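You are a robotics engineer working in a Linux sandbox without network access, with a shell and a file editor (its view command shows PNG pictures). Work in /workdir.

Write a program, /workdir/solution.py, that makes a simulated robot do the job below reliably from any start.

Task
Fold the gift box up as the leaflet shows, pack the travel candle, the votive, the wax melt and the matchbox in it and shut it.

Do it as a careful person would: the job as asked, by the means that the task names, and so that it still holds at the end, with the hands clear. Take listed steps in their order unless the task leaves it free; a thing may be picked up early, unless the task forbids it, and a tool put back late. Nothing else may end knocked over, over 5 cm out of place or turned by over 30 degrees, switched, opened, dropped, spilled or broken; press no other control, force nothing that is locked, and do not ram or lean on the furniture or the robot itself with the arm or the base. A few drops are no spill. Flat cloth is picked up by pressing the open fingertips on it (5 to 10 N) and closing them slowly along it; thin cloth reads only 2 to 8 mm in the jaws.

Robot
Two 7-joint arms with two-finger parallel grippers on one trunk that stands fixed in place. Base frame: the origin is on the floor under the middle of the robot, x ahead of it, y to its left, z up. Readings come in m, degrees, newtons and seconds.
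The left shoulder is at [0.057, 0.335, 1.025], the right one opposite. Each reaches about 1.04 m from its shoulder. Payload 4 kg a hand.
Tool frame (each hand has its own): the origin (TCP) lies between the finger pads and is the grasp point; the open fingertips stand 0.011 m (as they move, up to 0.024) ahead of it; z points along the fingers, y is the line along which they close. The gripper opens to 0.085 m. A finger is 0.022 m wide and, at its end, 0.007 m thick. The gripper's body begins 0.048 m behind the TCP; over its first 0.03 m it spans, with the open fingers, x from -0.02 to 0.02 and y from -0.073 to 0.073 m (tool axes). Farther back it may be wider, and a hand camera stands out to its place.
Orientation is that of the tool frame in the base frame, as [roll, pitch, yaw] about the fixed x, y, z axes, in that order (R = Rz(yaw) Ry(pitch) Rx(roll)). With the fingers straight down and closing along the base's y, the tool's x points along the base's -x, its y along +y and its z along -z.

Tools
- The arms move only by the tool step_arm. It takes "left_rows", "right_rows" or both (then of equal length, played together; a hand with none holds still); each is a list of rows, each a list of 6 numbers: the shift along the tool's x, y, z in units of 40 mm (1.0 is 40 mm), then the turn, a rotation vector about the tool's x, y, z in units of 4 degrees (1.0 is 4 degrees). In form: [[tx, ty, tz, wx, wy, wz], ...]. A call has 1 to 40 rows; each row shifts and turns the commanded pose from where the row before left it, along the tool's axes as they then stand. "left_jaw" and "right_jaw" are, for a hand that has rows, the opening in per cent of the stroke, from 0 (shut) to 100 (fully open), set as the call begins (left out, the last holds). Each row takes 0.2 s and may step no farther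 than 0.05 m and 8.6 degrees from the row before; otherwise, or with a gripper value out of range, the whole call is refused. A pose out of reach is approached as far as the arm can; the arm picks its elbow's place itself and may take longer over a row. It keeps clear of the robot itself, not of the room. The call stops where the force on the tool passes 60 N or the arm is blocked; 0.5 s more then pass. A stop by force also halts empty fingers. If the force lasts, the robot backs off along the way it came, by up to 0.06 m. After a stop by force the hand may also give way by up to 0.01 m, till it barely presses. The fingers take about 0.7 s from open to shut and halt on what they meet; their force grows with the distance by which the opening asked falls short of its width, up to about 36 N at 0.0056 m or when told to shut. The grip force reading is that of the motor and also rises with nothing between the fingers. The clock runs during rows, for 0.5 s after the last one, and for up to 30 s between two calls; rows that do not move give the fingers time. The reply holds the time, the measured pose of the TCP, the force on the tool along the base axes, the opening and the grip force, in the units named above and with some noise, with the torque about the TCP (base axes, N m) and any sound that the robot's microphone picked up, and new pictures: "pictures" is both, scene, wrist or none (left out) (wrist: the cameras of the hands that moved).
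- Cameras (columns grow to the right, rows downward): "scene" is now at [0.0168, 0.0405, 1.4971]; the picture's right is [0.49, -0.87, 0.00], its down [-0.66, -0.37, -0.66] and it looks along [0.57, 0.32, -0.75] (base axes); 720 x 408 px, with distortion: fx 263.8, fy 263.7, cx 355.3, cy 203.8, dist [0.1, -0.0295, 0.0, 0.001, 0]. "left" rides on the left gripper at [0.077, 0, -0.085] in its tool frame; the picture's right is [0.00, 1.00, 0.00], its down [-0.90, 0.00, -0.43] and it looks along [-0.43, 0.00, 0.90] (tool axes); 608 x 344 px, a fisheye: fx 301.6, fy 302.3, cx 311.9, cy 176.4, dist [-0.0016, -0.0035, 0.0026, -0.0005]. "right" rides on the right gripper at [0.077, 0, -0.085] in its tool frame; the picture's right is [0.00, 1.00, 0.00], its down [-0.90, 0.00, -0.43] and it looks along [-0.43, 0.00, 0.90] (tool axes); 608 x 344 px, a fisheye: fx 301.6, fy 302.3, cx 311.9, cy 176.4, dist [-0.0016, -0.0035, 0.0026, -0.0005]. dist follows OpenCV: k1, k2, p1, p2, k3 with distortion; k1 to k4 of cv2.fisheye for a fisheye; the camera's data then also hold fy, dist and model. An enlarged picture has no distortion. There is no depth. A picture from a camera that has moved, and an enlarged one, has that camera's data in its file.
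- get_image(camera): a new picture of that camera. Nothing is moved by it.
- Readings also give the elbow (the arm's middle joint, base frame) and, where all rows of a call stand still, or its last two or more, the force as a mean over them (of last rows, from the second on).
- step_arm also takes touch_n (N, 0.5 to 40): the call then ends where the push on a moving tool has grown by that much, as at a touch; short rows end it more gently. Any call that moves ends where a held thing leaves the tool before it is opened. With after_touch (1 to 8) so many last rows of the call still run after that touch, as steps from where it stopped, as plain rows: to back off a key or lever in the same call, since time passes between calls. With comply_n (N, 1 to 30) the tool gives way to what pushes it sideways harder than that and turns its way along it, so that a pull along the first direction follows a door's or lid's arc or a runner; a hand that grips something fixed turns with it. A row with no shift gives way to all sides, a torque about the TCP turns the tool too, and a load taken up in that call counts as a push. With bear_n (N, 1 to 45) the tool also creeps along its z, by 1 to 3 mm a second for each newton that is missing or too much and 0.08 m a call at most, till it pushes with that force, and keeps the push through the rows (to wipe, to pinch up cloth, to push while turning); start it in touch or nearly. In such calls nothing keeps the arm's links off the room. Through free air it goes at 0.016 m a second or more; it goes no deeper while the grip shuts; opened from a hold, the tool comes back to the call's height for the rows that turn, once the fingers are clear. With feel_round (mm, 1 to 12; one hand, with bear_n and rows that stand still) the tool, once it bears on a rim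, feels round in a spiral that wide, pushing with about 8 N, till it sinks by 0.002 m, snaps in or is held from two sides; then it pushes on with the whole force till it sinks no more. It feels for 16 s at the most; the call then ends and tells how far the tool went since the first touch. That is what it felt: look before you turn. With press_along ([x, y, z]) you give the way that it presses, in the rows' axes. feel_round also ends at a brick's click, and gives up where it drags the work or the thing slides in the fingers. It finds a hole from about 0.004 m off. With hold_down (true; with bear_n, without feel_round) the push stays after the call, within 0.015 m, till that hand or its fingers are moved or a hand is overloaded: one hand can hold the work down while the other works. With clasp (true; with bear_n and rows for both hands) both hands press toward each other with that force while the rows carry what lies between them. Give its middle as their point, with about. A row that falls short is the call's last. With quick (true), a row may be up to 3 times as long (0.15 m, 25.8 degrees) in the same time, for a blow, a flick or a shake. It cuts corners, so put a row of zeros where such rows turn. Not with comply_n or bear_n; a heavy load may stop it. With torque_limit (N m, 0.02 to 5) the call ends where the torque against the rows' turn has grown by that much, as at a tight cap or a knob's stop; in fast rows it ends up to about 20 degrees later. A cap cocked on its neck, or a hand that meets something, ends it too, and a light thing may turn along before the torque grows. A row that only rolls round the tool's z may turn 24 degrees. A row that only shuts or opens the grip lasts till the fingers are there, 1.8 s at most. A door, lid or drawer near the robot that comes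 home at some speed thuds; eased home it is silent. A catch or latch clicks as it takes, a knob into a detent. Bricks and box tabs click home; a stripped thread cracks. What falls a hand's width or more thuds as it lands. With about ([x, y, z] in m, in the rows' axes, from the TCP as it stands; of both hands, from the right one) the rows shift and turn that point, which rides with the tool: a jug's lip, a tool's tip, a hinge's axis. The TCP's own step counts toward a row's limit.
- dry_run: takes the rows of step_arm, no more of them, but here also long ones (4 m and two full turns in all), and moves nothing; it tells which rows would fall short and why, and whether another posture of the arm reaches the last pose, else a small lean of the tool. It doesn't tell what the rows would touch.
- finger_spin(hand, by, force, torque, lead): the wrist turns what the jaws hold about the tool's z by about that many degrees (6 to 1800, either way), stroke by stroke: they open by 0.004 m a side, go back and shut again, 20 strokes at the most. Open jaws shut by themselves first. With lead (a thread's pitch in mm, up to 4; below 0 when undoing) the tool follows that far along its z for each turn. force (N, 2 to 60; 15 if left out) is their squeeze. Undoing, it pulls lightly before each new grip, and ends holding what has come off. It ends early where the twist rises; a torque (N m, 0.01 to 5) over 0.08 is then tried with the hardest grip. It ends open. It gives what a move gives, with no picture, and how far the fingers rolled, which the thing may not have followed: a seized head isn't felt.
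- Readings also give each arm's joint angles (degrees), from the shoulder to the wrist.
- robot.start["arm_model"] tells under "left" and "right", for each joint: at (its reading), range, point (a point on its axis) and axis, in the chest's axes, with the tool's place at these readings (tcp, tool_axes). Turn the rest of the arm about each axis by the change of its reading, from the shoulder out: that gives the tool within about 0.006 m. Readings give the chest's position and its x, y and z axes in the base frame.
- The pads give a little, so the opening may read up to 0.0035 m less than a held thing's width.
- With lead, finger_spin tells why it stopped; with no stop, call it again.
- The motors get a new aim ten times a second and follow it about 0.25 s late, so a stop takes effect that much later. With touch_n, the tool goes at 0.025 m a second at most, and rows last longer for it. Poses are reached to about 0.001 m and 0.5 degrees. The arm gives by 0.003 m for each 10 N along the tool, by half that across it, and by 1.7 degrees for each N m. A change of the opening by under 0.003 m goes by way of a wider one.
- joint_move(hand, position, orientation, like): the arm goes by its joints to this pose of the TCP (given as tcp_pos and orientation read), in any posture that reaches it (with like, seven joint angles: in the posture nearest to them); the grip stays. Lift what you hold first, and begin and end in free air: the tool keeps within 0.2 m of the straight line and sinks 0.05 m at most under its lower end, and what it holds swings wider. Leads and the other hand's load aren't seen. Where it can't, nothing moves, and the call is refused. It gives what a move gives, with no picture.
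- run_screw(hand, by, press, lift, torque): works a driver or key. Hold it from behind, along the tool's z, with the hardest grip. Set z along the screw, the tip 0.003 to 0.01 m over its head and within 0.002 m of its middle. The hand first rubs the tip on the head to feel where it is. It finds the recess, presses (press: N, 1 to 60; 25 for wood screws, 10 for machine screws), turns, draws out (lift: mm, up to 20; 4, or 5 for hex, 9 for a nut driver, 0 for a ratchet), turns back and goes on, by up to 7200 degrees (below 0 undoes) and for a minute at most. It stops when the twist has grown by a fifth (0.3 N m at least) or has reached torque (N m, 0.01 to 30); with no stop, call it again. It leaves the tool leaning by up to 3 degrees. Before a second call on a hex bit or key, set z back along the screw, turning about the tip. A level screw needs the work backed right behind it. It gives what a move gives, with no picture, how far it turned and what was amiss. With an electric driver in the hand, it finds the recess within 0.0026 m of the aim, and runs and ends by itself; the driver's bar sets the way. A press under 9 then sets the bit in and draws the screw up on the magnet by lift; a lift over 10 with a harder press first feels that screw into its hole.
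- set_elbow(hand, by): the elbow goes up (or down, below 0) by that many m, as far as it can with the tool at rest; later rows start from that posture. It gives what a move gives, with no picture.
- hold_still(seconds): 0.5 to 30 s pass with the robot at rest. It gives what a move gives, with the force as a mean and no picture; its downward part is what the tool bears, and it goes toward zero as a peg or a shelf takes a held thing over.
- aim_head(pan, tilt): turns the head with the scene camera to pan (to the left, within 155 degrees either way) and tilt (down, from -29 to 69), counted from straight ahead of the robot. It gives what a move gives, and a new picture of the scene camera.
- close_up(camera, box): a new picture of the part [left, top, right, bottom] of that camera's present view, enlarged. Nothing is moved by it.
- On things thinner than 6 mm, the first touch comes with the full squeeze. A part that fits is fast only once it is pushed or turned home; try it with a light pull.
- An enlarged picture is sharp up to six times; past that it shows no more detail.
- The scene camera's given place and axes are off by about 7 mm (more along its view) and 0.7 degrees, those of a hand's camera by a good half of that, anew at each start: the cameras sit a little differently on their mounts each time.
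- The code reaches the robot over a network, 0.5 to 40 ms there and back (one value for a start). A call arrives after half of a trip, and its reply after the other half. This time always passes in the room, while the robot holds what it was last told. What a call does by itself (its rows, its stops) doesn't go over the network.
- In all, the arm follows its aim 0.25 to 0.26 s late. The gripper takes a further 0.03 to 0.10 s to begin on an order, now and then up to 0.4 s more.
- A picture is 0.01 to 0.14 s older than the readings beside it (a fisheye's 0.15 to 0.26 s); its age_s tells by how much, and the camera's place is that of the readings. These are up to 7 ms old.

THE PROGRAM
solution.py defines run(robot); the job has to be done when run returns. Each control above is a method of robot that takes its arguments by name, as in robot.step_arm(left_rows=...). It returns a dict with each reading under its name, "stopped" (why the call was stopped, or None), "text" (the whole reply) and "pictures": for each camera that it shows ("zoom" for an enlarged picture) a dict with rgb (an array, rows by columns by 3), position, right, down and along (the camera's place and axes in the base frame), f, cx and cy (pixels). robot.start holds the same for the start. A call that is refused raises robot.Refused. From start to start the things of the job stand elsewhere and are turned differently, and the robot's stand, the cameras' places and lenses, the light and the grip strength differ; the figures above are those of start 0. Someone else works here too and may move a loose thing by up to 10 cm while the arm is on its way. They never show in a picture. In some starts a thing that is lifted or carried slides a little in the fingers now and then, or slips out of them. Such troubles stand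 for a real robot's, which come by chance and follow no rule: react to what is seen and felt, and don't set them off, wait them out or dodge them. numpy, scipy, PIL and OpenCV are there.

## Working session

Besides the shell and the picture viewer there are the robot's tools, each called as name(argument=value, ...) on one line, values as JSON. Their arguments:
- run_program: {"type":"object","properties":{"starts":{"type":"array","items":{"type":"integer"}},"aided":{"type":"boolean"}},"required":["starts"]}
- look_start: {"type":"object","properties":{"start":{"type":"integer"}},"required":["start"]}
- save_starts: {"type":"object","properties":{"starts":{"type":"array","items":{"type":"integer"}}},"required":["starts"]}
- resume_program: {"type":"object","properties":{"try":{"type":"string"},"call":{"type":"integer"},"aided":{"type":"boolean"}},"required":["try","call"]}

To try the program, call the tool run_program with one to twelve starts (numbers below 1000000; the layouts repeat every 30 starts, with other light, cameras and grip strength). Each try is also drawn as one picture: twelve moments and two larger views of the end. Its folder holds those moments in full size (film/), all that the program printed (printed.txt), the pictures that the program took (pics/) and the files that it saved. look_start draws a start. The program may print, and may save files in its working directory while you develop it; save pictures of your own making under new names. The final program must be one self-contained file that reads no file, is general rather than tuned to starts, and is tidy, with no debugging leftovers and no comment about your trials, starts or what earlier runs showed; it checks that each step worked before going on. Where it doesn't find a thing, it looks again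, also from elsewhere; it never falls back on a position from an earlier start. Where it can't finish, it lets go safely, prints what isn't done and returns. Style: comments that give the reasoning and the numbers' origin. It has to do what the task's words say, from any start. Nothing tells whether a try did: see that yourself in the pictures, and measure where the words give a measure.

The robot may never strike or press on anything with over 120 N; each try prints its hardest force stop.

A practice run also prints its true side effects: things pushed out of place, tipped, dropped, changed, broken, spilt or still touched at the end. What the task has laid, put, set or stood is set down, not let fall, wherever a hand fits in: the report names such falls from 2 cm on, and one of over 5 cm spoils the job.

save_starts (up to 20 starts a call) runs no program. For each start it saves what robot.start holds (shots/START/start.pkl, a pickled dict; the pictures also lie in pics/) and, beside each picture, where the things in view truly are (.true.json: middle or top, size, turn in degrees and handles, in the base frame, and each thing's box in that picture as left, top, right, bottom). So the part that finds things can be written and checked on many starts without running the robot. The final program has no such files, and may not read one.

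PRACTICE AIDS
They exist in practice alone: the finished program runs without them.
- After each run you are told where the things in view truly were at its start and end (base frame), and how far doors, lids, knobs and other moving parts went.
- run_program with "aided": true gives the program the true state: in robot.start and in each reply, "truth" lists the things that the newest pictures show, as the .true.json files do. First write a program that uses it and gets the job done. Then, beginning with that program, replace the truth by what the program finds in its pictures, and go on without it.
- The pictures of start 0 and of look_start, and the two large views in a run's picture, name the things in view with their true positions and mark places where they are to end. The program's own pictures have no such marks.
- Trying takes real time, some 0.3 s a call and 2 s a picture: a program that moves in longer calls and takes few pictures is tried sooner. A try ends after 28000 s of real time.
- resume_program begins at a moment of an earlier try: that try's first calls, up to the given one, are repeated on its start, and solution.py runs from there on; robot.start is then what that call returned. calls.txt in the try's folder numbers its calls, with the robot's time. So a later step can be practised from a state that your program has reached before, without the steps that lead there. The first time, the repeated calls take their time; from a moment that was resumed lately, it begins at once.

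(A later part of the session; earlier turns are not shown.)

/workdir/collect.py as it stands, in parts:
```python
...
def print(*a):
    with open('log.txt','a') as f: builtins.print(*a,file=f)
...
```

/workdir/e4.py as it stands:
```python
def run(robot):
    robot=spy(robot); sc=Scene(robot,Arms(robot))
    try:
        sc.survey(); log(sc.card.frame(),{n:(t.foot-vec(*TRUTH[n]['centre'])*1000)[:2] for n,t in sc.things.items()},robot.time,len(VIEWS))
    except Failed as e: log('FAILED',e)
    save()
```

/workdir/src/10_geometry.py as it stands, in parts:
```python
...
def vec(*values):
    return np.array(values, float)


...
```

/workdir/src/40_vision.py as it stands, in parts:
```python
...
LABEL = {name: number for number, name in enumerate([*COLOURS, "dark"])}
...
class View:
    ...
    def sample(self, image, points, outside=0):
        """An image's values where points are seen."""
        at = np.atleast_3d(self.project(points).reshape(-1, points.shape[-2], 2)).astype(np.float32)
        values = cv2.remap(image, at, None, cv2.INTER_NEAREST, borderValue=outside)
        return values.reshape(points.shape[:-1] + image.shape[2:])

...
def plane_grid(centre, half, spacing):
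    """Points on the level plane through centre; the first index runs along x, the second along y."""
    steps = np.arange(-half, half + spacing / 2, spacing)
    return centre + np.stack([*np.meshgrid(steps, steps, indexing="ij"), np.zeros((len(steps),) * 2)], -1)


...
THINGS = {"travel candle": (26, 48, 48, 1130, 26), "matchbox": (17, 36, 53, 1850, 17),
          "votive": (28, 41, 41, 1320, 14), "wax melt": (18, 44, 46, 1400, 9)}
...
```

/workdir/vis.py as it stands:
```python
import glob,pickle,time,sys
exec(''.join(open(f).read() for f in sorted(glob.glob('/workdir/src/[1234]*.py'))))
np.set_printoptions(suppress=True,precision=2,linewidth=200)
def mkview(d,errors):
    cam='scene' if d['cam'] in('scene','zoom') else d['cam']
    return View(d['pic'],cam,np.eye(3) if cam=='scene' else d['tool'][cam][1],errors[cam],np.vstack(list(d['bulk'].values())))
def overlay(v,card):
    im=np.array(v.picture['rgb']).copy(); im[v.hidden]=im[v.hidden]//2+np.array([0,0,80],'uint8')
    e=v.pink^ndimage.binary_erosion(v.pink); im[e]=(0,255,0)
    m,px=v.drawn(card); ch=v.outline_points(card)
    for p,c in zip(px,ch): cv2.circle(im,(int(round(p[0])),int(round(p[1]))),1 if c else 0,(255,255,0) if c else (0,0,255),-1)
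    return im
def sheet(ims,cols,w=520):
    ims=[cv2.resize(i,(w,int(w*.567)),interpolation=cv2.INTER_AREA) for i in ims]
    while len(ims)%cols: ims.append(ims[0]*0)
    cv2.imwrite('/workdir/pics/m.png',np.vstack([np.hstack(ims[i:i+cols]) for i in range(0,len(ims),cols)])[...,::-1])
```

View /workdir/pics/m.png

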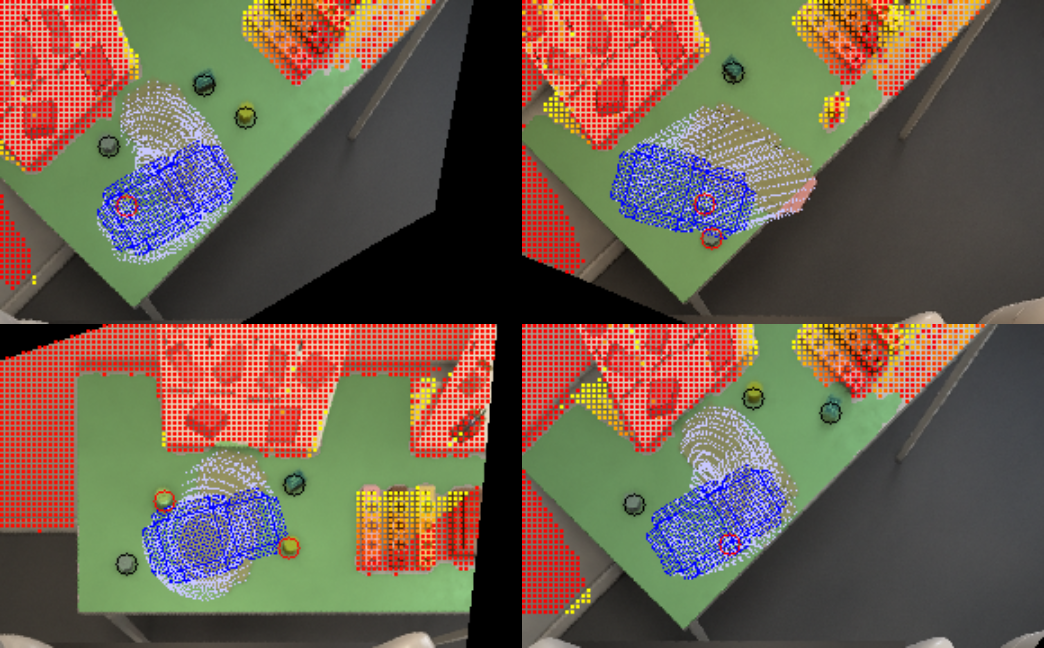

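```bash
cd /workdir; cat > t8.py <<'E'
from vis import *
ims=[]
for s in (0,9,20,34):
    D=pickle.load(open(f'runs/039_start{s}/data.pkl','rb')); errors={c:np.zeros(8) for c in('scene','left','right')}
    v=mkview(D[4],errors); row=[]
    for n in THINGS:
        c=vec(*D[4]['truth'][n]['centre'])*1000; g=plane_grid(c,50,0.8)
        pal=np.array([(128,128,128),(255,150,150),(255,255,200),(255,200,0),(200,0,255),(0,80,255),(0,0,0)],'uint8')
        L=v.sample(v.labels,g); row+=[v.sample(np.array(v.picture['rgb']),g),pal[L]]; print(s,n,(L==LABEL[n]).sum()*.64,end='; ')
    print(); ims.append(np.hstack(row))
cv2.imwrite('pics/m.png',np.vstack(ims)[...,::-1])
E
python3 t8.py
```

```text
0 travel candle 1242.24; 0 matchbox 1831.68; 0 votive 1727.3600000000001; 0 wax melt 2055.04; 
9 travel candle 1179.52; 9 matchbox 1862.4; 9 votive 1621.1200000000001; 9 wax melt 1771.52; 
20 travel candle 1193.6000000000001; 20 matchbox 1698.56; 20 votive 1461.1200000000001; 20 wax melt 1779.8400000000001; 
34 travel candle 1185.28; 34 matchbox 1859.2; 34 votive 1832.32; 34 wax melt 1998.72; 
```

View /workdir/pics/m.png

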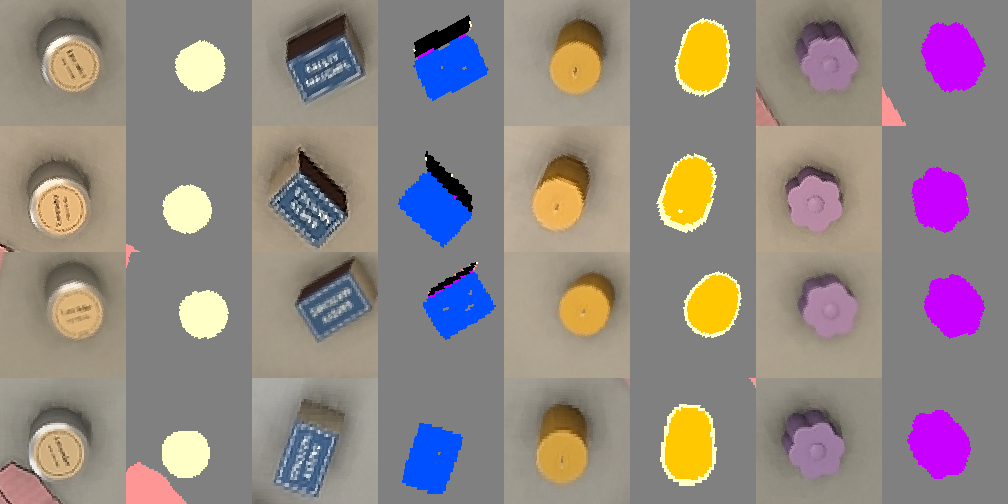

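```bash
cd /workdir; wc -l src/*.py dev.py e4.py; cat src/10_geometry.py src/20_arms.py src/30_card.py
```

```text
  142 src/10_geometry.py
   96 src/20_arms.py
  106 src/30_card.py
  313 src/40_vision.py
  249 src/50_motion.py
  187 src/60_folds.py
  158 src/70_sight.py
  317 src/80_handling.py
   41 dev.py
    6 e4.py
 1615 total
"""Fold the gift box as its leaflet shows, pack the four things in it and shut it.

Lengths are in mm, angles in degrees and forces in N; the robot's metres are converted where they
come in. One hand holds the card down while the other, with shut fingers, folds it. A model of the
card is fitted to the pictures before and after every fold, and a model of the arms picks the hand
and the postures that reach the work without touching anything else.
"""
import itertools

import cv2
import numpy as np
from scipy import ndimage
from scipy.optimize import least_squares
from scipy.spatial import cKDTree
from scipy.spatial.distance import cdist
from scipy.spatial.transform import Rotation

HANDS = ("left", "right")
EX, EY, UP = np.eye(3)


class Failed(Exception):
    """A step that could not be done."""


# ---------------------------------------------------------------------------------------------
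# Geometry
# ---------------------------------------------------------------------------------------------

def vec(*values):
    return np.array(values, float)


def wrap(angle):
    return (angle + 180) % 360 - 180


def other(hand):
    return HANDS[hand == "left"]


def azimuth(v):
    return np.degrees(np.arctan2(v[..., 1], v[..., 0]))


def toward(angle):
    """The level unit vector with this azimuth."""
    a = np.radians(angle)
    return np.stack([np.cos(a), np.sin(a), 0 * a], -1)


def turn(rotation_vector):
    return Rotation.from_rotvec(np.radians(rotation_vector)).as_matrix()


def turn_about(axis, angle):
    return turn(np.multiply.outer(angle, axis))


def placed(frame, points):
    """Points given in a level frame (x, y, z, yaw), in the base frame."""
    return np.asarray(points, float) @ turn_about(UP, frame[3]).T + frame[:3]


def local(frame, points):
    return (np.asarray(points, float) - frame[:3]) @ turn_about(UP, frame[3])


def along_outline(corners, spacing):
    """Points evenly spread along a closed polygon."""
    points = []
    for a, b in zip(corners, np.roll(corners, -1, 0)):
        n = max(1, round(np.linalg.norm(b - a) / spacing))
        points.append(a + np.outer((np.arange(n) + 0.5) / n, b - a))
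    return np.vstack(points)


# A stance is a hand's pose as six numbers: the fingertips' place; the lean of the hand from the
# upright, as a level vector in degrees; and the azimuth of its camera side. A straight line
# between two stances never takes the wrist the long way round.

def stance(tip, camera, tilt=0.0, lean=0.0):
    return np.r_[tip, tilt * toward(lean)[:2], camera].astype(float)


def stances(tips, camera, tilt=0.0, lean=0.0):
    return np.array([stance(tip, camera, tilt, lean) for tip in tips])


def moved(pose, shift):
    return pose + np.r_[shift, 0, 0, 0]


def stances_placed(frame, poses):
    out = np.array(poses, float)
    out[..., :3] = placed(frame, out[..., :3])
    out[..., 3:5] = out[..., 3:5] @ turn_about(UP, frame[3])[:2, :2].T
    out[..., 5] += frame[3]
    return out


def leaning(lean):
    return turn(np.stack([-lean[..., 1], lean[..., 0], 0 * lean[..., 0]], -1))


def tip_length(opening):
    """From the TCP to the fingertips: 11 mm when open, 24 when shut, on a 57.5 mm link's arc."""
    return np.sqrt(57.5 ** 2 - (opening / 2 - 5.7) ** 2) - 33


def tool_pose(pose, opening):
    """The TCP and the tool's axes of stances."""
    axes = leaning(pose[..., 3:5]) @ turn_about(UP, pose[..., 5]) * [1, -1, -1]
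    return pose[..., :3] - axes[..., 2] * tip_length(opening), axes


def stance_of(tcp, axes, opening):
    z = axes[:, 2]
    lean = np.degrees(np.arccos(np.clip(-z[2], -1, 1))) * toward(azimuth(-z))[:2]
    return np.r_[tcp + z * tip_length(opening), lean, azimuth(leaning(lean).T @ axes[:, 0])]


def step_counts(way, step, turn_step):
    """How many steps of at most this size each leg of a way takes."""
    legs = np.diff(way, axis=0)
    steps = np.maximum(np.linalg.norm(legs[:, :3], axis=1) / step,
                       np.linalg.norm(legs[:, 3:], axis=1) / turn_step)
    return np.maximum(1, np.ceil(steps - 1e-6)).astype(int)


def subdivided(way, counts):
    """The stances after each step, without the first."""
    return np.vstack([np.linspace(a, b, n + 1)[1:] for a, b, n in zip(way, way[1:], counts)])


def sampled(way, step=25, turn_step=10):
    way = np.array(way, float)
    if len(way) == 1:
        return way
    return np.vstack([way[:1], subdivided(way, step_counts(way, step, turn_step))])


# ---------------------------------------------------------------------------------------------
# The arms: reach and bulk
# ---------------------------------------------------------------------------------------------

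# Link lengths from robot.start["arm_model"]. The right arm is the left one's mirror image.
SHOULDER = vec(60, 335, 1025)
UPPER_ARM, FOREARM, WRIST_TO_TCP = 421.0, 314.5, 309.5
MIRROR = {"left": vec(1, 1, 1), "right": vec(1, -1, 1)}
# The joints' ranges, less 10 to 20 degrees at the stops, at the straight elbow and at the
# straight wrist: near those the controller swings the elbow out.
JOINT_LOW = vec(-120, 8, -165, 20, -165, 16, -163)
JOINT_HIGH = vec(120, 115, 165, 138, 165, 112, 163)

# The hand as spheres (x, y, z, radius) in the tool frame, measured in the scene camera's close-ups.
HAND_BODY = np.array([
    (0, 0, -75, 37), (0, 0, -110, 42), (0, 0, -150, 48), (0, 0, -195, 48), (0, 0, -240, 50),
    (-30, 0, -100, 28), (79, 0, -94, 26), (50, 0, -105, 24), (48, 25, -150, 34),
    (48, -25, -150, 34)], float)
FINGER_SPHERES = 4  # the first spheres of an arm, which are meant to touch the work


def hand_spheres(opening):
    half, tip = opening / 2, tip_length(opening)
    links = [(half + 3, tip - 12, 11), (half + 3, tip - 30, 13), (0.6 * half + 18, -34, 18),
             (0.3 * half + 39, -58, 22), (40, -80, 22)]
    fingers = [(0, side * y, z, radius) for y, z, radius in links for side in (1, -1)]
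    return np.vstack([fingers, HAND_BODY])


def joint_angles(hand, tcp, axes):
    """The joints and the elbow's place for tool poses, with the elbow up as the controller has it."""
    mirror = MIRROR[hand]
    axes = axes * np.outer(mirror, mirror)
    wrist = tcp * mirror - axes[:, :, 2] * WRIST_TO_TCP
    span = np.linalg.norm(wrist - SHOULDER, axis=1, keepdims=True)
    out = (wrist - SHOULDER) / span
    up = UP - out * out[:, 2:]
    foot = np.minimum((UPPER_ARM ** 2 - FOREARM ** 2 + span ** 2) / (2 * span), UPPER_ARM)
    rise = np.sqrt(np.maximum(UPPER_ARM ** 2 - foot ** 2, 0))
    elbow = SHOULDER + out * foot + up / np.linalg.norm(up, axis=1, keepdims=True) * rise
    angles, link_axes = [], np.eye(3)[None]
    for link in (elbow - SHOULDER, wrist - elbow, axes[:, :, 2]):
        d = (link[:, None] @ link_axes)[:, 0]
        roll = azimuth(d)
        bend = np.degrees(np.arctan2(np.hypot(d[:, 0], d[:, 1]), d[:, 2]))
        link_axes = link_axes @ turn_about(UP, roll) @ turn_about(EY, bend)
        angles += [roll, bend]
    angles.append(wrap(azimuth((axes[:, None, :, 0] @ link_axes)[:, 0]) - 180))
    return np.stack(angles, 1), elbow * mirror


def arm_spheres(hand, tcp, axes, opening, elbow):
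    """Spheres round the hand, forearm and upper arm, for each of the tool poses."""
    hand_model = hand_spheres(opening)
    wrist = tcp - axes[:, :, 2] * WRIST_TO_TCP
    shoulder = SHOULDER * MIRROR[hand]
    links = [wrist + t * (elbow - wrist) for t in np.linspace(0, 1, 6)]
    links += [elbow + t * (shoulder - elbow) for t in (0.2, 0.4, 0.6)]
    centres = np.concatenate([tcp[:, None] + hand_model[:, :3] @ axes.transpose(0, 2, 1),
                              np.stack(links, 1)], 1)
    # The links are 92 mm thick; the rest allows for the elbow's own choice of place.
    radii = np.r_[hand_model[:, 3], 58, 58, 60, 63, 66, 70, 64, 58, 56]
    return np.concatenate([centres, np.broadcast_to(radii[:, None], (len(tcp), len(radii), 1))], 2)


def postures(hand, poses, opening=0.0):
    """For stances: the degrees to spare in the tightest joint, the spheres and the joints."""
    tcp, axes = tool_pose(np.atleast_2d(poses), opening)
    joints, elbow = joint_angles(hand, tcp, axes)
    spare = np.minimum(joints - JOINT_LOW, JOINT_HIGH - joints).min(1)
    return spare, arm_spheres(hand, tcp, axes, opening, elbow), joints


def unwound(hand, pose, last_joint=None):
    """The same stance, with the camera's azimuth counted as the wrist's last joint turns."""
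    tcp, axes = tool_pose(pose[None], 0)
    if last_joint is None:
        last_joint = joint_angles(hand, tcp, axes)[0][0, 6]
    wrist = tcp[0] - axes[0, :, 2] * WRIST_TO_TCP
    near = azimuth(wrist - SHOULDER * MIRROR[hand]) - last_joint * MIRROR[hand][1]
    return np.r_[pose[:5], near + wrap(pose[5] - near)]


def sphere_gap(spheres, others):
    """For each set of spheres, the least gap to the other spheres."""
    others = others.reshape(-1, 4)
    gaps = (cdist(spheres[..., :3].reshape(-1, 3), others[:, :3]) - others[:, 3]).min(1)
    return (gaps.reshape(spheres.shape[:-1]) - spheres[..., 3]).min(-1)


def point_gap(spheres, tree):
    """For each set of spheres, the least gap to a cloud of points; wide gaps count as 60 mm."""
    distance = tree.query(spheres[..., :3], distance_upper_bound=130)[0]
    return np.minimum(distance - spheres[..., 3], 60).min(-1)


# ---------------------------------------------------------------------------------------------
# The card
# ---------------------------------------------------------------------------------------------

# The flat blank in its own frame: the origin under the middle of the base, y toward the lid,
# z up. Measured in hand-camera pictures laid flat onto the table's plane.
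THICK = 3.0
SIDE_HINGE, SIDE_EDGE, EAR_HINGE = 71.5, 106.2, 60.7
FRONT_HINGE, TOP_HINGE, INNER_HINGE, INNER_EDGE = -64.0, -99.2, -105.9, -138.2
BACK_HINGE, LID_HINGE, FLAP_HINGE, FLAP_EDGE = 64.2, 99.1, 217.3, 243.8
WING_HINGE, WING_EDGE = 67.0, 93.5
WALL_HEIGHT = 38.0
SIDE_NAME = {-1: "left", 1: "right"}


def symmetric(*right_half):
    return list(right_half) + [(-x, y) for x, y in right_half[::-1]]


def card_panels():
    """Each panel's parent, a point on its hinge, the way it extends from there, and its outline."""
    panels = {
        "base": (None, (0, 0), (0, 1), symmetric((SIDE_HINGE, FRONT_HINGE), (SIDE_HINGE, BACK_HINGE))),
        "front": ("base", (0, FRONT_HINGE), (0, -1), symmetric((SIDE_HINGE, FRONT_HINGE), (SIDE_HINGE, TOP_HINGE))),
        "top": ("front", (0, TOP_HINGE), (0, -1), symmetric((68, TOP_HINGE), (68, INNER_HINGE))),
        "inner": ("top", (0, INNER_HINGE), (0, -1),
                  symmetric((68, INNER_HINGE), (65.2, INNER_EDGE), (57.5, INNER_EDGE), (53.5, -141.2),
                            (25, -141.2), (20.5, INNER_EDGE))),
        "back": ("base", (0, BACK_HINGE), (0, 1), symmetric((SIDE_HINGE, BACK_HINGE), (SIDE_HINGE, LID_HINGE))),
        "lid": ("back", (0, LID_HINGE), (0, 1), symmetric((WING_HINGE, LID_HINGE), (WING_HINGE, FLAP_HINGE))),
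        "flap": ("lid", (0, FLAP_HINGE), (0, 1), symmetric((62, FLAP_HINGE), (50.5, FLAP_EDGE))),
    }
    wall = [(SIDE_HINGE, -EAR_HINGE), (SIDE_EDGE, -EAR_HINGE), (SIDE_EDGE, EAR_HINGE), (SIDE_HINGE, EAR_HINGE)]
    ear = [(74.5, EAR_HINGE), (104.1, EAR_HINGE), (104.1, 84), (94.3, 103.8), (74.5, 103.8)]
    wing = [(WING_HINGE, 105), (76, 109.3), (86, 120.5), (WING_EDGE, 135), (WING_EDGE, 200.3), (WING_HINGE, 210.7)]
    for sx, name in SIDE_NAME.items():
        panels[f"{name} side"] = ("base", (sx * SIDE_HINGE, 0), (sx, 0), np.multiply(wall, (sx, 1)))
        panels[f"{name} wing"] = ("lid", (sx * WING_HINGE, 0), (sx, 0), np.multiply(wing, (sx, 1)))
        for sy, end in ((-1, "front"), (1, "back")):
            panels[f"{name} {end} ear"] = (f"{name} side", (0, sy * EAR_HINGE), (0, sy), np.multiply(ear, (sx, sy)))
    return {name: (parent, vec(*hinge, THICK / 2), np.cross(vec(*out, 0), UP),
                   np.c_[outline, np.zeros(len(outline))])
            for name, (parent, hinge, out, outline) in panels.items()}


PANELS = card_panels()


def panel_cover(outline, spacing=9):
    """Points that cover a panel, for clearances."""
    low, high = outline.min(0), outline.max(0)
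    contour = outline[:, :2].astype(np.float32)
    grid = [(x, y, 0) for x in np.arange(low[0], high[0], spacing) for y in np.arange(low[1], high[1], spacing)
            if cv2.pointPolygonTest(contour, (x, y), False) > 0]
    return np.vstack([along_outline(outline, spacing), outline] + grid) + UP * THICK / 2


PANEL_COVER = {name: panel_cover(panel[3]) for name, panel in PANELS.items()}


class Card:
    """The box as it lies: x, y, the table's height z, yaw, and each hinge's angle by its panel's name.

    The angle of "base" is the body's tilt, which is below 0 when its front is off the table.
    """

    def __init__(self, values):
        self.values = {**dict.fromkeys(PANELS, 0.0), **values}

    def __getitem__(self, name):
        return self.values[name]

    def changed(self, values):
        return Card({**self.values, **values})

    def frame(self):
        return vec(self["x"], self["y"], self["z"], self["yaw"])

    def maps(self):
        """For each panel, the rotation and shift that take its flat points to the base frame."""
        turns = turn(np.array([panel[2] * self[name] for name, panel in PANELS.items()]))
        maps = {None: (turn_about(UP, self["yaw"]), self.frame()[:3])}
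        for (name, (parent, hinge, _, _)), fold in zip(PANELS.items(), turns):
            axes, shift = maps[parent]
            maps[name] = (axes @ fold, shift + axes @ (hinge - fold @ hinge))
        del maps[None]
        lowest = min((PANELS[name][3] @ maps[name][0][2] + maps[name][1][2]).min() for name in ("base", "lid"))
        return {name: (axes, shift + UP * (self["z"] - lowest)) for name, (axes, shift) in maps.items()}

    def lid_frame(self):
        """The level frame in which the lid has its flat coordinates, were it pressed to the table."""
        axes, shift = self.maps()["lid"]
        hinge = axes @ (EY * LID_HINGE) + shift - toward(self["yaw"] + 90) * LID_HINGE
        return vec(hinge[0], hinge[1], self["z"], self["yaw"])

    def points(self, names=PANELS):
        maps = self.maps()
        return np.vstack([PANEL_COVER[name] @ maps[name][0].T + maps[name][1] for name in names])


def lid_point(back, lid, distance):
    """(y, z) in the box's frame of a point in the lid's plane, that far from the lid's hinge."""
    wall = (LID_HINGE - BACK_HINGE) * toward(back) + distance * toward(back + lid)
    return vec(BACK_HINGE + wall[0], THICK / 2 + wall[1])
```

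```bash
cd /workdir; cat src/40_vision.py
```

```text
# ---------------------------------------------------------------------------------------------
# Seeing
# ---------------------------------------------------------------------------------------------

# Colours as (log red/green, log blue/green), less those of the picture's greys. Taken that way
# they vary by about 0.03 between cameras and lights. The candle's is its label's, the matchbox's its top's.
COLOURS = {"grey": (0, 0), "card": (0.30, 0.06), "travel candle": (0.14, -0.26), "votive": (0.23, -0.70),
           "wax melt": (0.19, 0.32), "matchbox": (-0.28, 0.30)}
LABEL = {name: number for number, name in enumerate([*COLOURS, "dark"])}

# The task gives a good half of 7 mm and 0.7 degrees as a hand camera's error, and all of it for the
# scene camera. An arm's own readings are off by a millimetre or two.
ERROR_SPREAD = np.repeat([[5, 0.4, 1.5], [8, 0.7, 0.01]], (3, 3, 2), axis=1)

RIM = [along_outline(panel[3], 6) for panel in PANELS.values()]
RIM_PANEL = np.repeat(np.arange(len(RIM)), [len(rim) for rim in RIM])
RIM_ENDS = np.cumsum([len(rim) for rim in RIM])[:-1]
RIM = np.vstack(RIM)


def card_rim(maps, eye):
    """The rim of each panel's face toward the eye. The cut edges are brown and don't count."""
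    axes, shifts = (np.array(part) for part in zip(*maps.values()))
    from_above = ((eye - shifts) * axes[:, :, 2]).sum(1) > THICK / 2
    shifts = shifts + axes[:, :, 2] * THICK * from_above[:, None]
    return (axes[RIM_PANEL] @ RIM[:, :, None])[:, :, 0] + shifts[RIM_PANEL]


def closed(mask, size=5):
    return cv2.morphologyEx(mask.astype(np.uint8), cv2.MORPH_CLOSE, np.ones((size, size), np.uint8)) > 0


def depth_in(mask):
    return cv2.distanceTransform(mask.astype(np.uint8), cv2.DIST_L2, 5)


class View:
    """A picture with its pixels sorted by colour.

    error holds the camera's shift and turn on its mount, in the mount's axes, and the level offset
    of its arm's readings. blockers are spheres round what may hide the card.
    """

    def __init__(self, picture, camera, mount, error, blockers):
        self.picture, self.camera, self.mount, self.error = picture, camera, mount, error
        self.smooth = cv2.GaussianBlur(np.asarray(picture["rgb"], np.float32), (0, 0), 0.7) + 4
        light = self.smooth.mean(2)
        colour = np.log(self.smooth[..., [0, 2]] / self.smooth[..., 1:2])
        greys = (light > 80) & (np.abs(colour[..., 0]) < 0.2) & (np.abs(colour[..., 1] + 0.1) < 0.3)
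        if not greys.any():
            raise Failed("a picture shows nothing to judge its colours by")
        colour -= np.median(colour[greys], axis=0)
        self.light = light / np.median(light[greys])
        self.labels = np.argmin([((colour - known) ** 2).sum(2) for known in COLOURS.values()], 0).astype(np.uint8)
        self.labels[self.light < 0.33] = LABEL["dark"]
        self.pink = closed(self.labels == LABEL["card"])  # closed over the creases and the slits
        self.blocked = self.discs(blockers + [0, 0, 0, 3])
        self.hidden = (self.blocked | ~closed(self.labels != LABEL["dark"], 9)) & ~self.pink
        self.usable = depth_in(np.pad(~self.hidden, 1))[1:-1, 1:-1] > 3
        # The distance to the pink's outline, with hidden pixels taken to be like their nearest neighbours.
        nearest = ndimage.distance_transform_edt(self.hidden, return_distances=False, return_indices=True)
        filled = self.pink[tuple(nearest)]
        signed = np.where(filled, 0.5 - depth_in(filled), depth_in(~filled) - 0.5)
        self.outline_distance = cv2.GaussianBlur(signed.clip(-200, 200), (0, 0), 0.8)

    def eye(self):
        return vec(*self.picture["position"]) * 1000 + self.mount @ self.error[:3] + np.r_[self.error[6:], 0]

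    def project(self, points):
        """The columns and rows of points, by OpenCV's lens models; far off the picture if behind it."""
        p = self.picture
        axes = turn(self.mount @ self.error[3:6]) @ np.column_stack([p["right"], p["down"], p["along"]])
        x, y, z = np.moveaxis((points - self.eye()) @ axes, -1, 0)
        k = p.get("dist")
        if p.get("model") == "fisheye":
            off = np.hypot(x, y) + 1e-9
            angle = np.arctan2(off, z)
            scale = angle * np.polyval([*k[::-1], 1], np.minimum(angle, 1.3) ** 2) / off
            x, y = x * scale, y * scale
        else:
            x, y = x / np.maximum(z, 1), y / np.maximum(z, 1)
            if k is not None:
                r2 = np.minimum(x * x + y * y, 3)
                scale = np.polyval([k[4], k[1], k[0], 1], r2) + 2 * np.clip(k[2] * y + k[3] * x, -0.1, 0.1)
                x, y = x * scale + k[3] * r2, y * scale + k[2] * r2
        return np.stack([p["cx"] + p["f"] * x, p["cy"] + p.get("fy", p["f"]) * y], -1).clip(-5000, 5000)

    def discs(self, spheres):
        mask = np.zeros(self.labels.shape, np.uint8)
        rays = spheres[:, :3] - self.eye()
        distance = np.linalg.norm(rays, axis=1)
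        ahead = (rays @ self.picture["along"] > 0.3 * distance) & (distance > spheres[:, 3] * 1.05)
        across = np.cross(rays, self.picture["down"] + 0.01 * np.asarray(self.picture["right"]))
        across /= np.linalg.norm(across, axis=1, keepdims=True)
        upward = np.cross(rays, across) / distance[:, None]
        ring = toward(np.arange(0, 360, 30))
        for centre, radius, a, b, far in zip(*(part[ahead] for part in (spheres[:, :3], spheres[:, 3], across, upward, distance))):
            rim = centre + radius / np.sqrt(1 - (radius / far) ** 2) * (ring[:, :1] * a + ring[:, 1:2] * b)
            cv2.fillPoly(mask, [self.project(rim).round().astype(np.int32)], 1)
        return mask > 0

    def sample(self, image, points, outside=0):
        """An image's values where points are seen."""
        at = np.atleast_3d(self.project(points).reshape(-1, points.shape[-2], 2)).astype(np.float32)
        values = cv2.remap(image, at, None, cv2.INTER_NEAREST, borderValue=outside)
        return values.reshape(points.shape[:-1] + image.shape[2:])

    def drawn(self, card):
        """The card's silhouette, and the pixels of its rim points."""
        pixels = self.project(card_rim(card.maps(), self.eye()))
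        mask = np.zeros(self.labels.shape, np.uint8)
        for face in np.split((pixels * 8).round().astype(np.int32), RIM_ENDS):
            cv2.fillPoly(mask, [face], 1, shift=3)
        return mask > 0, pixels

    def area_per_pixel(self, card):
        return (np.linalg.norm(card.frame()[:3] - self.eye()) / self.picture["f"]) ** 2

    def outline_points(self, card):
        """Which rim points lie on the silhouette's outline, where nothing hides it."""
        mask, pixels = self.drawn(card)
        pixels = pixels[None].astype(np.float32)
        depth = cv2.remap(depth_in(closed(mask)), pixels, None, cv2.INTER_LINEAR, borderValue=9)[0]
        usable = cv2.remap(self.usable.astype(np.uint8), pixels, None, cv2.INTER_NEAREST)[0]
        return (depth < 1.8) & (usable > 0)

    def offsets(self, maps, chosen):
        """How many pixels those rim points lie outside the pink."""
        pixels = self.project(card_rim(maps, self.eye())[chosen])
        return ndimage.map_coordinates(self.outline_distance, pixels.T[::-1], order=1, mode="nearest")


def agreement(card, views):
    """The area in square mm where the model covers pink, less that where it covers something else."""
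    total = 0.0
    for view in views:
        mask = view.drawn(card)[0]
        total += (2 * np.count_nonzero(mask & view.pink) - np.count_nonzero(mask & ~view.hidden)) * view.area_per_pixel(card)
    return total


def scanned(card, views, name, values, reluctance=0.5):
    """The card with that one value tried in turn; the present one is kept unless another is clearly better."""
    trials = [card] + [card.changed({name: value}) for value in values]
    return max(trials, key=lambda trial: agreement(trial, views) - reluctance * abs(trial[name] - card[name]))


def fitted(card, views, spread, errors=None, prior=None):
    """Fit the card's outline to the pink one by robust Gauss-Newton steps.

    spread names the values to fit, with how far each may be from the prior's. errors, if given, are
    the cameras' mounting errors and are fitted too, in place. Returns the card, the share of its
    visible outline that lies within 2 pixels of the pink's, and how uncertain each value remains.
    """
    names, cameras = list(spread), sorted({view.camera for view in views}) if errors else []
    x = np.concatenate([[card[name] for name in names]] + [errors[camera] for camera in cameras])
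    expected = np.r_[[(prior or card)[name] for name in names], np.zeros(8 * len(cameras))]
    sigma = np.concatenate([list(spread.values())] + [ERROR_SPREAD[int(camera == "scene")] for camera in cameras])

    def unpack(x):
        for i, camera in enumerate(cameras):
            errors[camera][:] = x[len(names) + 8 * i:][:8]
        return card.changed(dict(zip(names, x)))

    def offsets(x):
        maps = unpack(x).maps()
        return np.concatenate([view.offsets(maps, part) for view, part in zip(views, chosen)])

    for pixels in (12, 6, 3, 2, 1.5) if not errors else (20, 12, 6, 3, 2, 1.5, 1.5):
        chosen = [view.outline_points(unpack(x)) for view in views]
        for _ in range(2):
            now = offsets(x)
            slopes = np.stack([(offsets(x + 0.1 * unit) - now) / 0.1 for unit in np.eye(len(x))], 1)
            # Neighbouring points share their errors, so ten of them count as one.
            weights = 0.1 / (1 + (now / pixels) ** 2) ** 2
            stiffness = slopes.T @ (slopes * weights[:, None]) + np.diag(sigma ** -2.0)
            x = x - np.linalg.solve(stiffness, slopes.T @ (weights * now) + (x - expected) / sigma ** 2)
    close = np.abs(offsets(x)) < 2
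    doubt = dict(zip(names, np.sqrt(np.diag(np.linalg.inv(stiffness)))))
    return unpack(x), close.sum() / max(len(close), 40), doubt


def plane_grid(centre, half, spacing):
    """Points on the level plane through centre; the first index runs along x, the second along y."""
    steps = np.arange(-half, half + spacing / 2, spacing)
    return centre + np.stack([*np.meshgrid(steps, steps, indexing="ij"), np.zeros((len(steps),) * 2)], -1)


def find_blank(view, table):
    """The flat blank as the pink patch of about its area, 690 square cm; None if there is none."""
    grid = plane_grid(vec(500, 0, table + THICK), 1000, 4)
    patches, count = ndimage.label(ndimage.binary_opening(view.sample(view.pink.astype(np.uint8), grid), iterations=2))
    areas = np.bincount(patches.ravel())[1:] * 16
    if not count or areas.max() < 40000:
        return None
    middle = grid[patches == np.argmax(areas) + 1].mean(0)
    offset = Card(dict(x=0, y=0, z=0, yaw=0)).points().mean(0)[1]
    fits = []
    for half in (0, 180):  # the outline is nearly the same end for end, so both ways are fitted
        trials = [Card(dict(zip("xyz", middle - toward(yaw + 90) * offset), z=table, yaw=yaw))
                  for yaw in range(half, half + 180, 6)]
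        rough = max(trials, key=lambda card: agreement(card, [view]))
        fits.append(fitted(rough, [view], dict(x=30, y=30, yaw=15, z=20)))
    card, share, _ = max(fits, key=lambda fit: fit[1])
    return card if share > 0.7 else None


class TableMap:
    """Where the table is bare, and a cloud of points over whatever else stands on it."""

    SPACING = 5.0

    def __init__(self, view, blank):
        self.view, self.level = view, blank["z"]
        self.grid = plane_grid(vec(500, -100, self.level), 900, self.SPACING)
        # The table is the smooth grey round the blank. Even against the grey wall its edge is a step
        # of over 2 per cent a pixel. Its holes are the blank and the loose things.
        steps = np.hypot(*(cv2.Sobel(np.log(view.smooth), -1, dx, 1 - dx) for dx in (0, 1))).max(2) / 8
        plain = (steps < 0.014) & (view.labels == LABEL["grey"]) & (view.light > 0.55) & ~view.blocked
        patches = view.sample(ndimage.label(ndimage.binary_opening(plain, iterations=2))[0].astype(np.float32), self.grid).astype(int)
        self.card = self.flat(view.drawn(blank)[0])
        beside = np.bincount(patches[self.grown(self.card, 40)], minlength=2)[1:]
        bare = self.grown(np.isin(patches, 1 + np.flatnonzero(beside > 0.1 * beside.max())), 7)
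        hull = np.zeros(bare.shape, np.uint8)
        self.top = cv2.fillConvexPoly(hull, cv2.convexHull(np.argwhere(bare)[:, ::-1].astype(np.int32)), 1) > 0
        self.open_ground = bare | (self.grown(self.card, 20) & self.top)
        self.room, self.points = None, None

    def flat(self, mask):
        return self.view.sample(mask.astype(np.uint8), self.grid) > 0

    def grown(self, mask, radius):
        return depth_in(~mask) * self.SPACING <= radius

    def opened(self, mask, radius):
        return self.grown(depth_in(mask) * self.SPACING > radius, radius)

    def at(self, image, points):
        cells = np.round((points[..., :2] - self.grid[0, 0, :2]) / self.SPACING).astype(int)
        return image[tuple(np.moveaxis(cells.clip(0, len(image) - 1), -1, 0))]

    def complete(self, things):
        """Count the places of the loose things as bare, and raise obstacles over the rest."""
        view = self.view
        loose = self.flat(view.discs(np.array([(*thing.middle(), 48) for thing in things])))
        free = ~self.opened(~(self.open_ground | (loose & self.top)), 9)
        self.room = depth_in(free) * self.SPACING
        floor = self.flat((view.light < 0.65) & np.isin(view.labels, (LABEL["grey"], LABEL["dark"]))) & ~self.top
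        clear = free | floor | loose | self.grown(self.card, 10)
        # What is narrower than 30 mm is the table's own edge or a leg; what is nearer than 230 mm, the robot.
        taken = self.opened(self.flat(~view.blocked) & ~clear, 15) & (self.grid[..., 0] > 230)
        # One picture has no depth, so each thing is taken to be as tall as its outline allows, up to the leaflet's 270 mm.
        columns = self.grid[::3, ::3][taken[::3, ::3]][:, None] + np.arange(0, 280, 18.0)[:, None] * UP
        eye = view.eye()
        behind = eye + (columns - eye) * ((eye[2] - self.level) / (eye[2] - columns[..., 2:]))
        self.points = columns[np.cumsum(self.at(clear, behind), axis=1) == 0]


# Each thing's height, the width at which it is gripped, its length across that, and the area
# and height of the patch of its colour. The votive and the melt show their sides too.
THINGS = {"travel candle": (26, 48, 48, 1130, 26), "matchbox": (17, 36, 53, 1850, 17),
          "votive": (28, 41, 41, 1320, 14), "wax melt": (18, 44, 46, 1400, 9)}


class Thing:
    """A thing to pack: the middle of its foot, and the azimuth of its length."""

    def __init__(self, name, foot, heading=0.0):
        self.name, self.foot, self.heading = name, foot, heading
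        self.height, self.width, self.length = THINGS[name][:3]
        self.round = name != "matchbox"
        self.radius = (self.length if self.round else np.hypot(self.width, self.length)) / 2

    def middle(self):
        return self.foot + UP * self.height / 2

    def points(self, heights=(0.4, 1)):
        corners = vec((1, 1, 0), (1, -1, 0), (-1, -1, 0), (-1, 1, 0)) * (self.length, self.width, 0) / 2
        rim = toward(np.arange(0, 360, 22.5)) * self.radius if self.round else np.vstack([corners, along_outline(corners, 9)])
        rim = np.vstack([rim, rim * 0.5])
        return np.vstack([placed((*self.foot, self.heading), rim + UP * self.height * h) for h in heights])


def find_thing(view, name, ground, near, within, spacing=1.5):
    """The thing whose foot is about as high as near and within that far of it; None if it isn't seen."""
    height, width, _, area, level = THINGS[name]
    grid = plane_grid(near + UP * level, within + 45, spacing)
    own = view.sample(view.labels, grid) == LABEL[name]
    size = round(8 / spacing) | 1
    own = ndimage.binary_fill_holes(closed(own, size))  # over the lettering
    patches, count = ndimage.label(~closed(~own, size))
    found = []
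    for number, box in enumerate(ndimage.find_objects(patches), 1):
        cells = grid[box][patches[box] == number]
        middle = cells.mean(0)
        ray = view.eye() - middle
        sides = width * 2 * (height - level) * np.hypot(*ray[:2]) / ray[2]
        misfit = abs(np.log(len(cells) * spacing ** 2 / (area + sides)))
        if misfit > 0.4 or np.linalg.norm(middle[:2] - near[:2]) > within:
            continue
        spreads, directions = np.linalg.eigh(np.cov(cells[:, :2].T))
        ring = middle + toward(np.arange(0, 360, 15)) * 55
        # Bare table round it tells it from the pieces of the other kit, some of which have its colour.
        if spreads[1] > 5 * spreads[0] or ground.at(ground.open_ground, ring).mean() < 0.35:
            continue
        (x, y), (a, b), angle = cv2.minAreaRect(cells[:, :2].astype(np.float32))
        heading = angle + 90 * (b > a)
        if name == "matchbox":
            middle = vec(x, y, middle[2])
        found.append((misfit + np.linalg.norm(middle - near) / 1500, Thing(name, middle - UP * level, heading)))
    return min(found, key=lambda pair: pair[0])[1] if found else None
```

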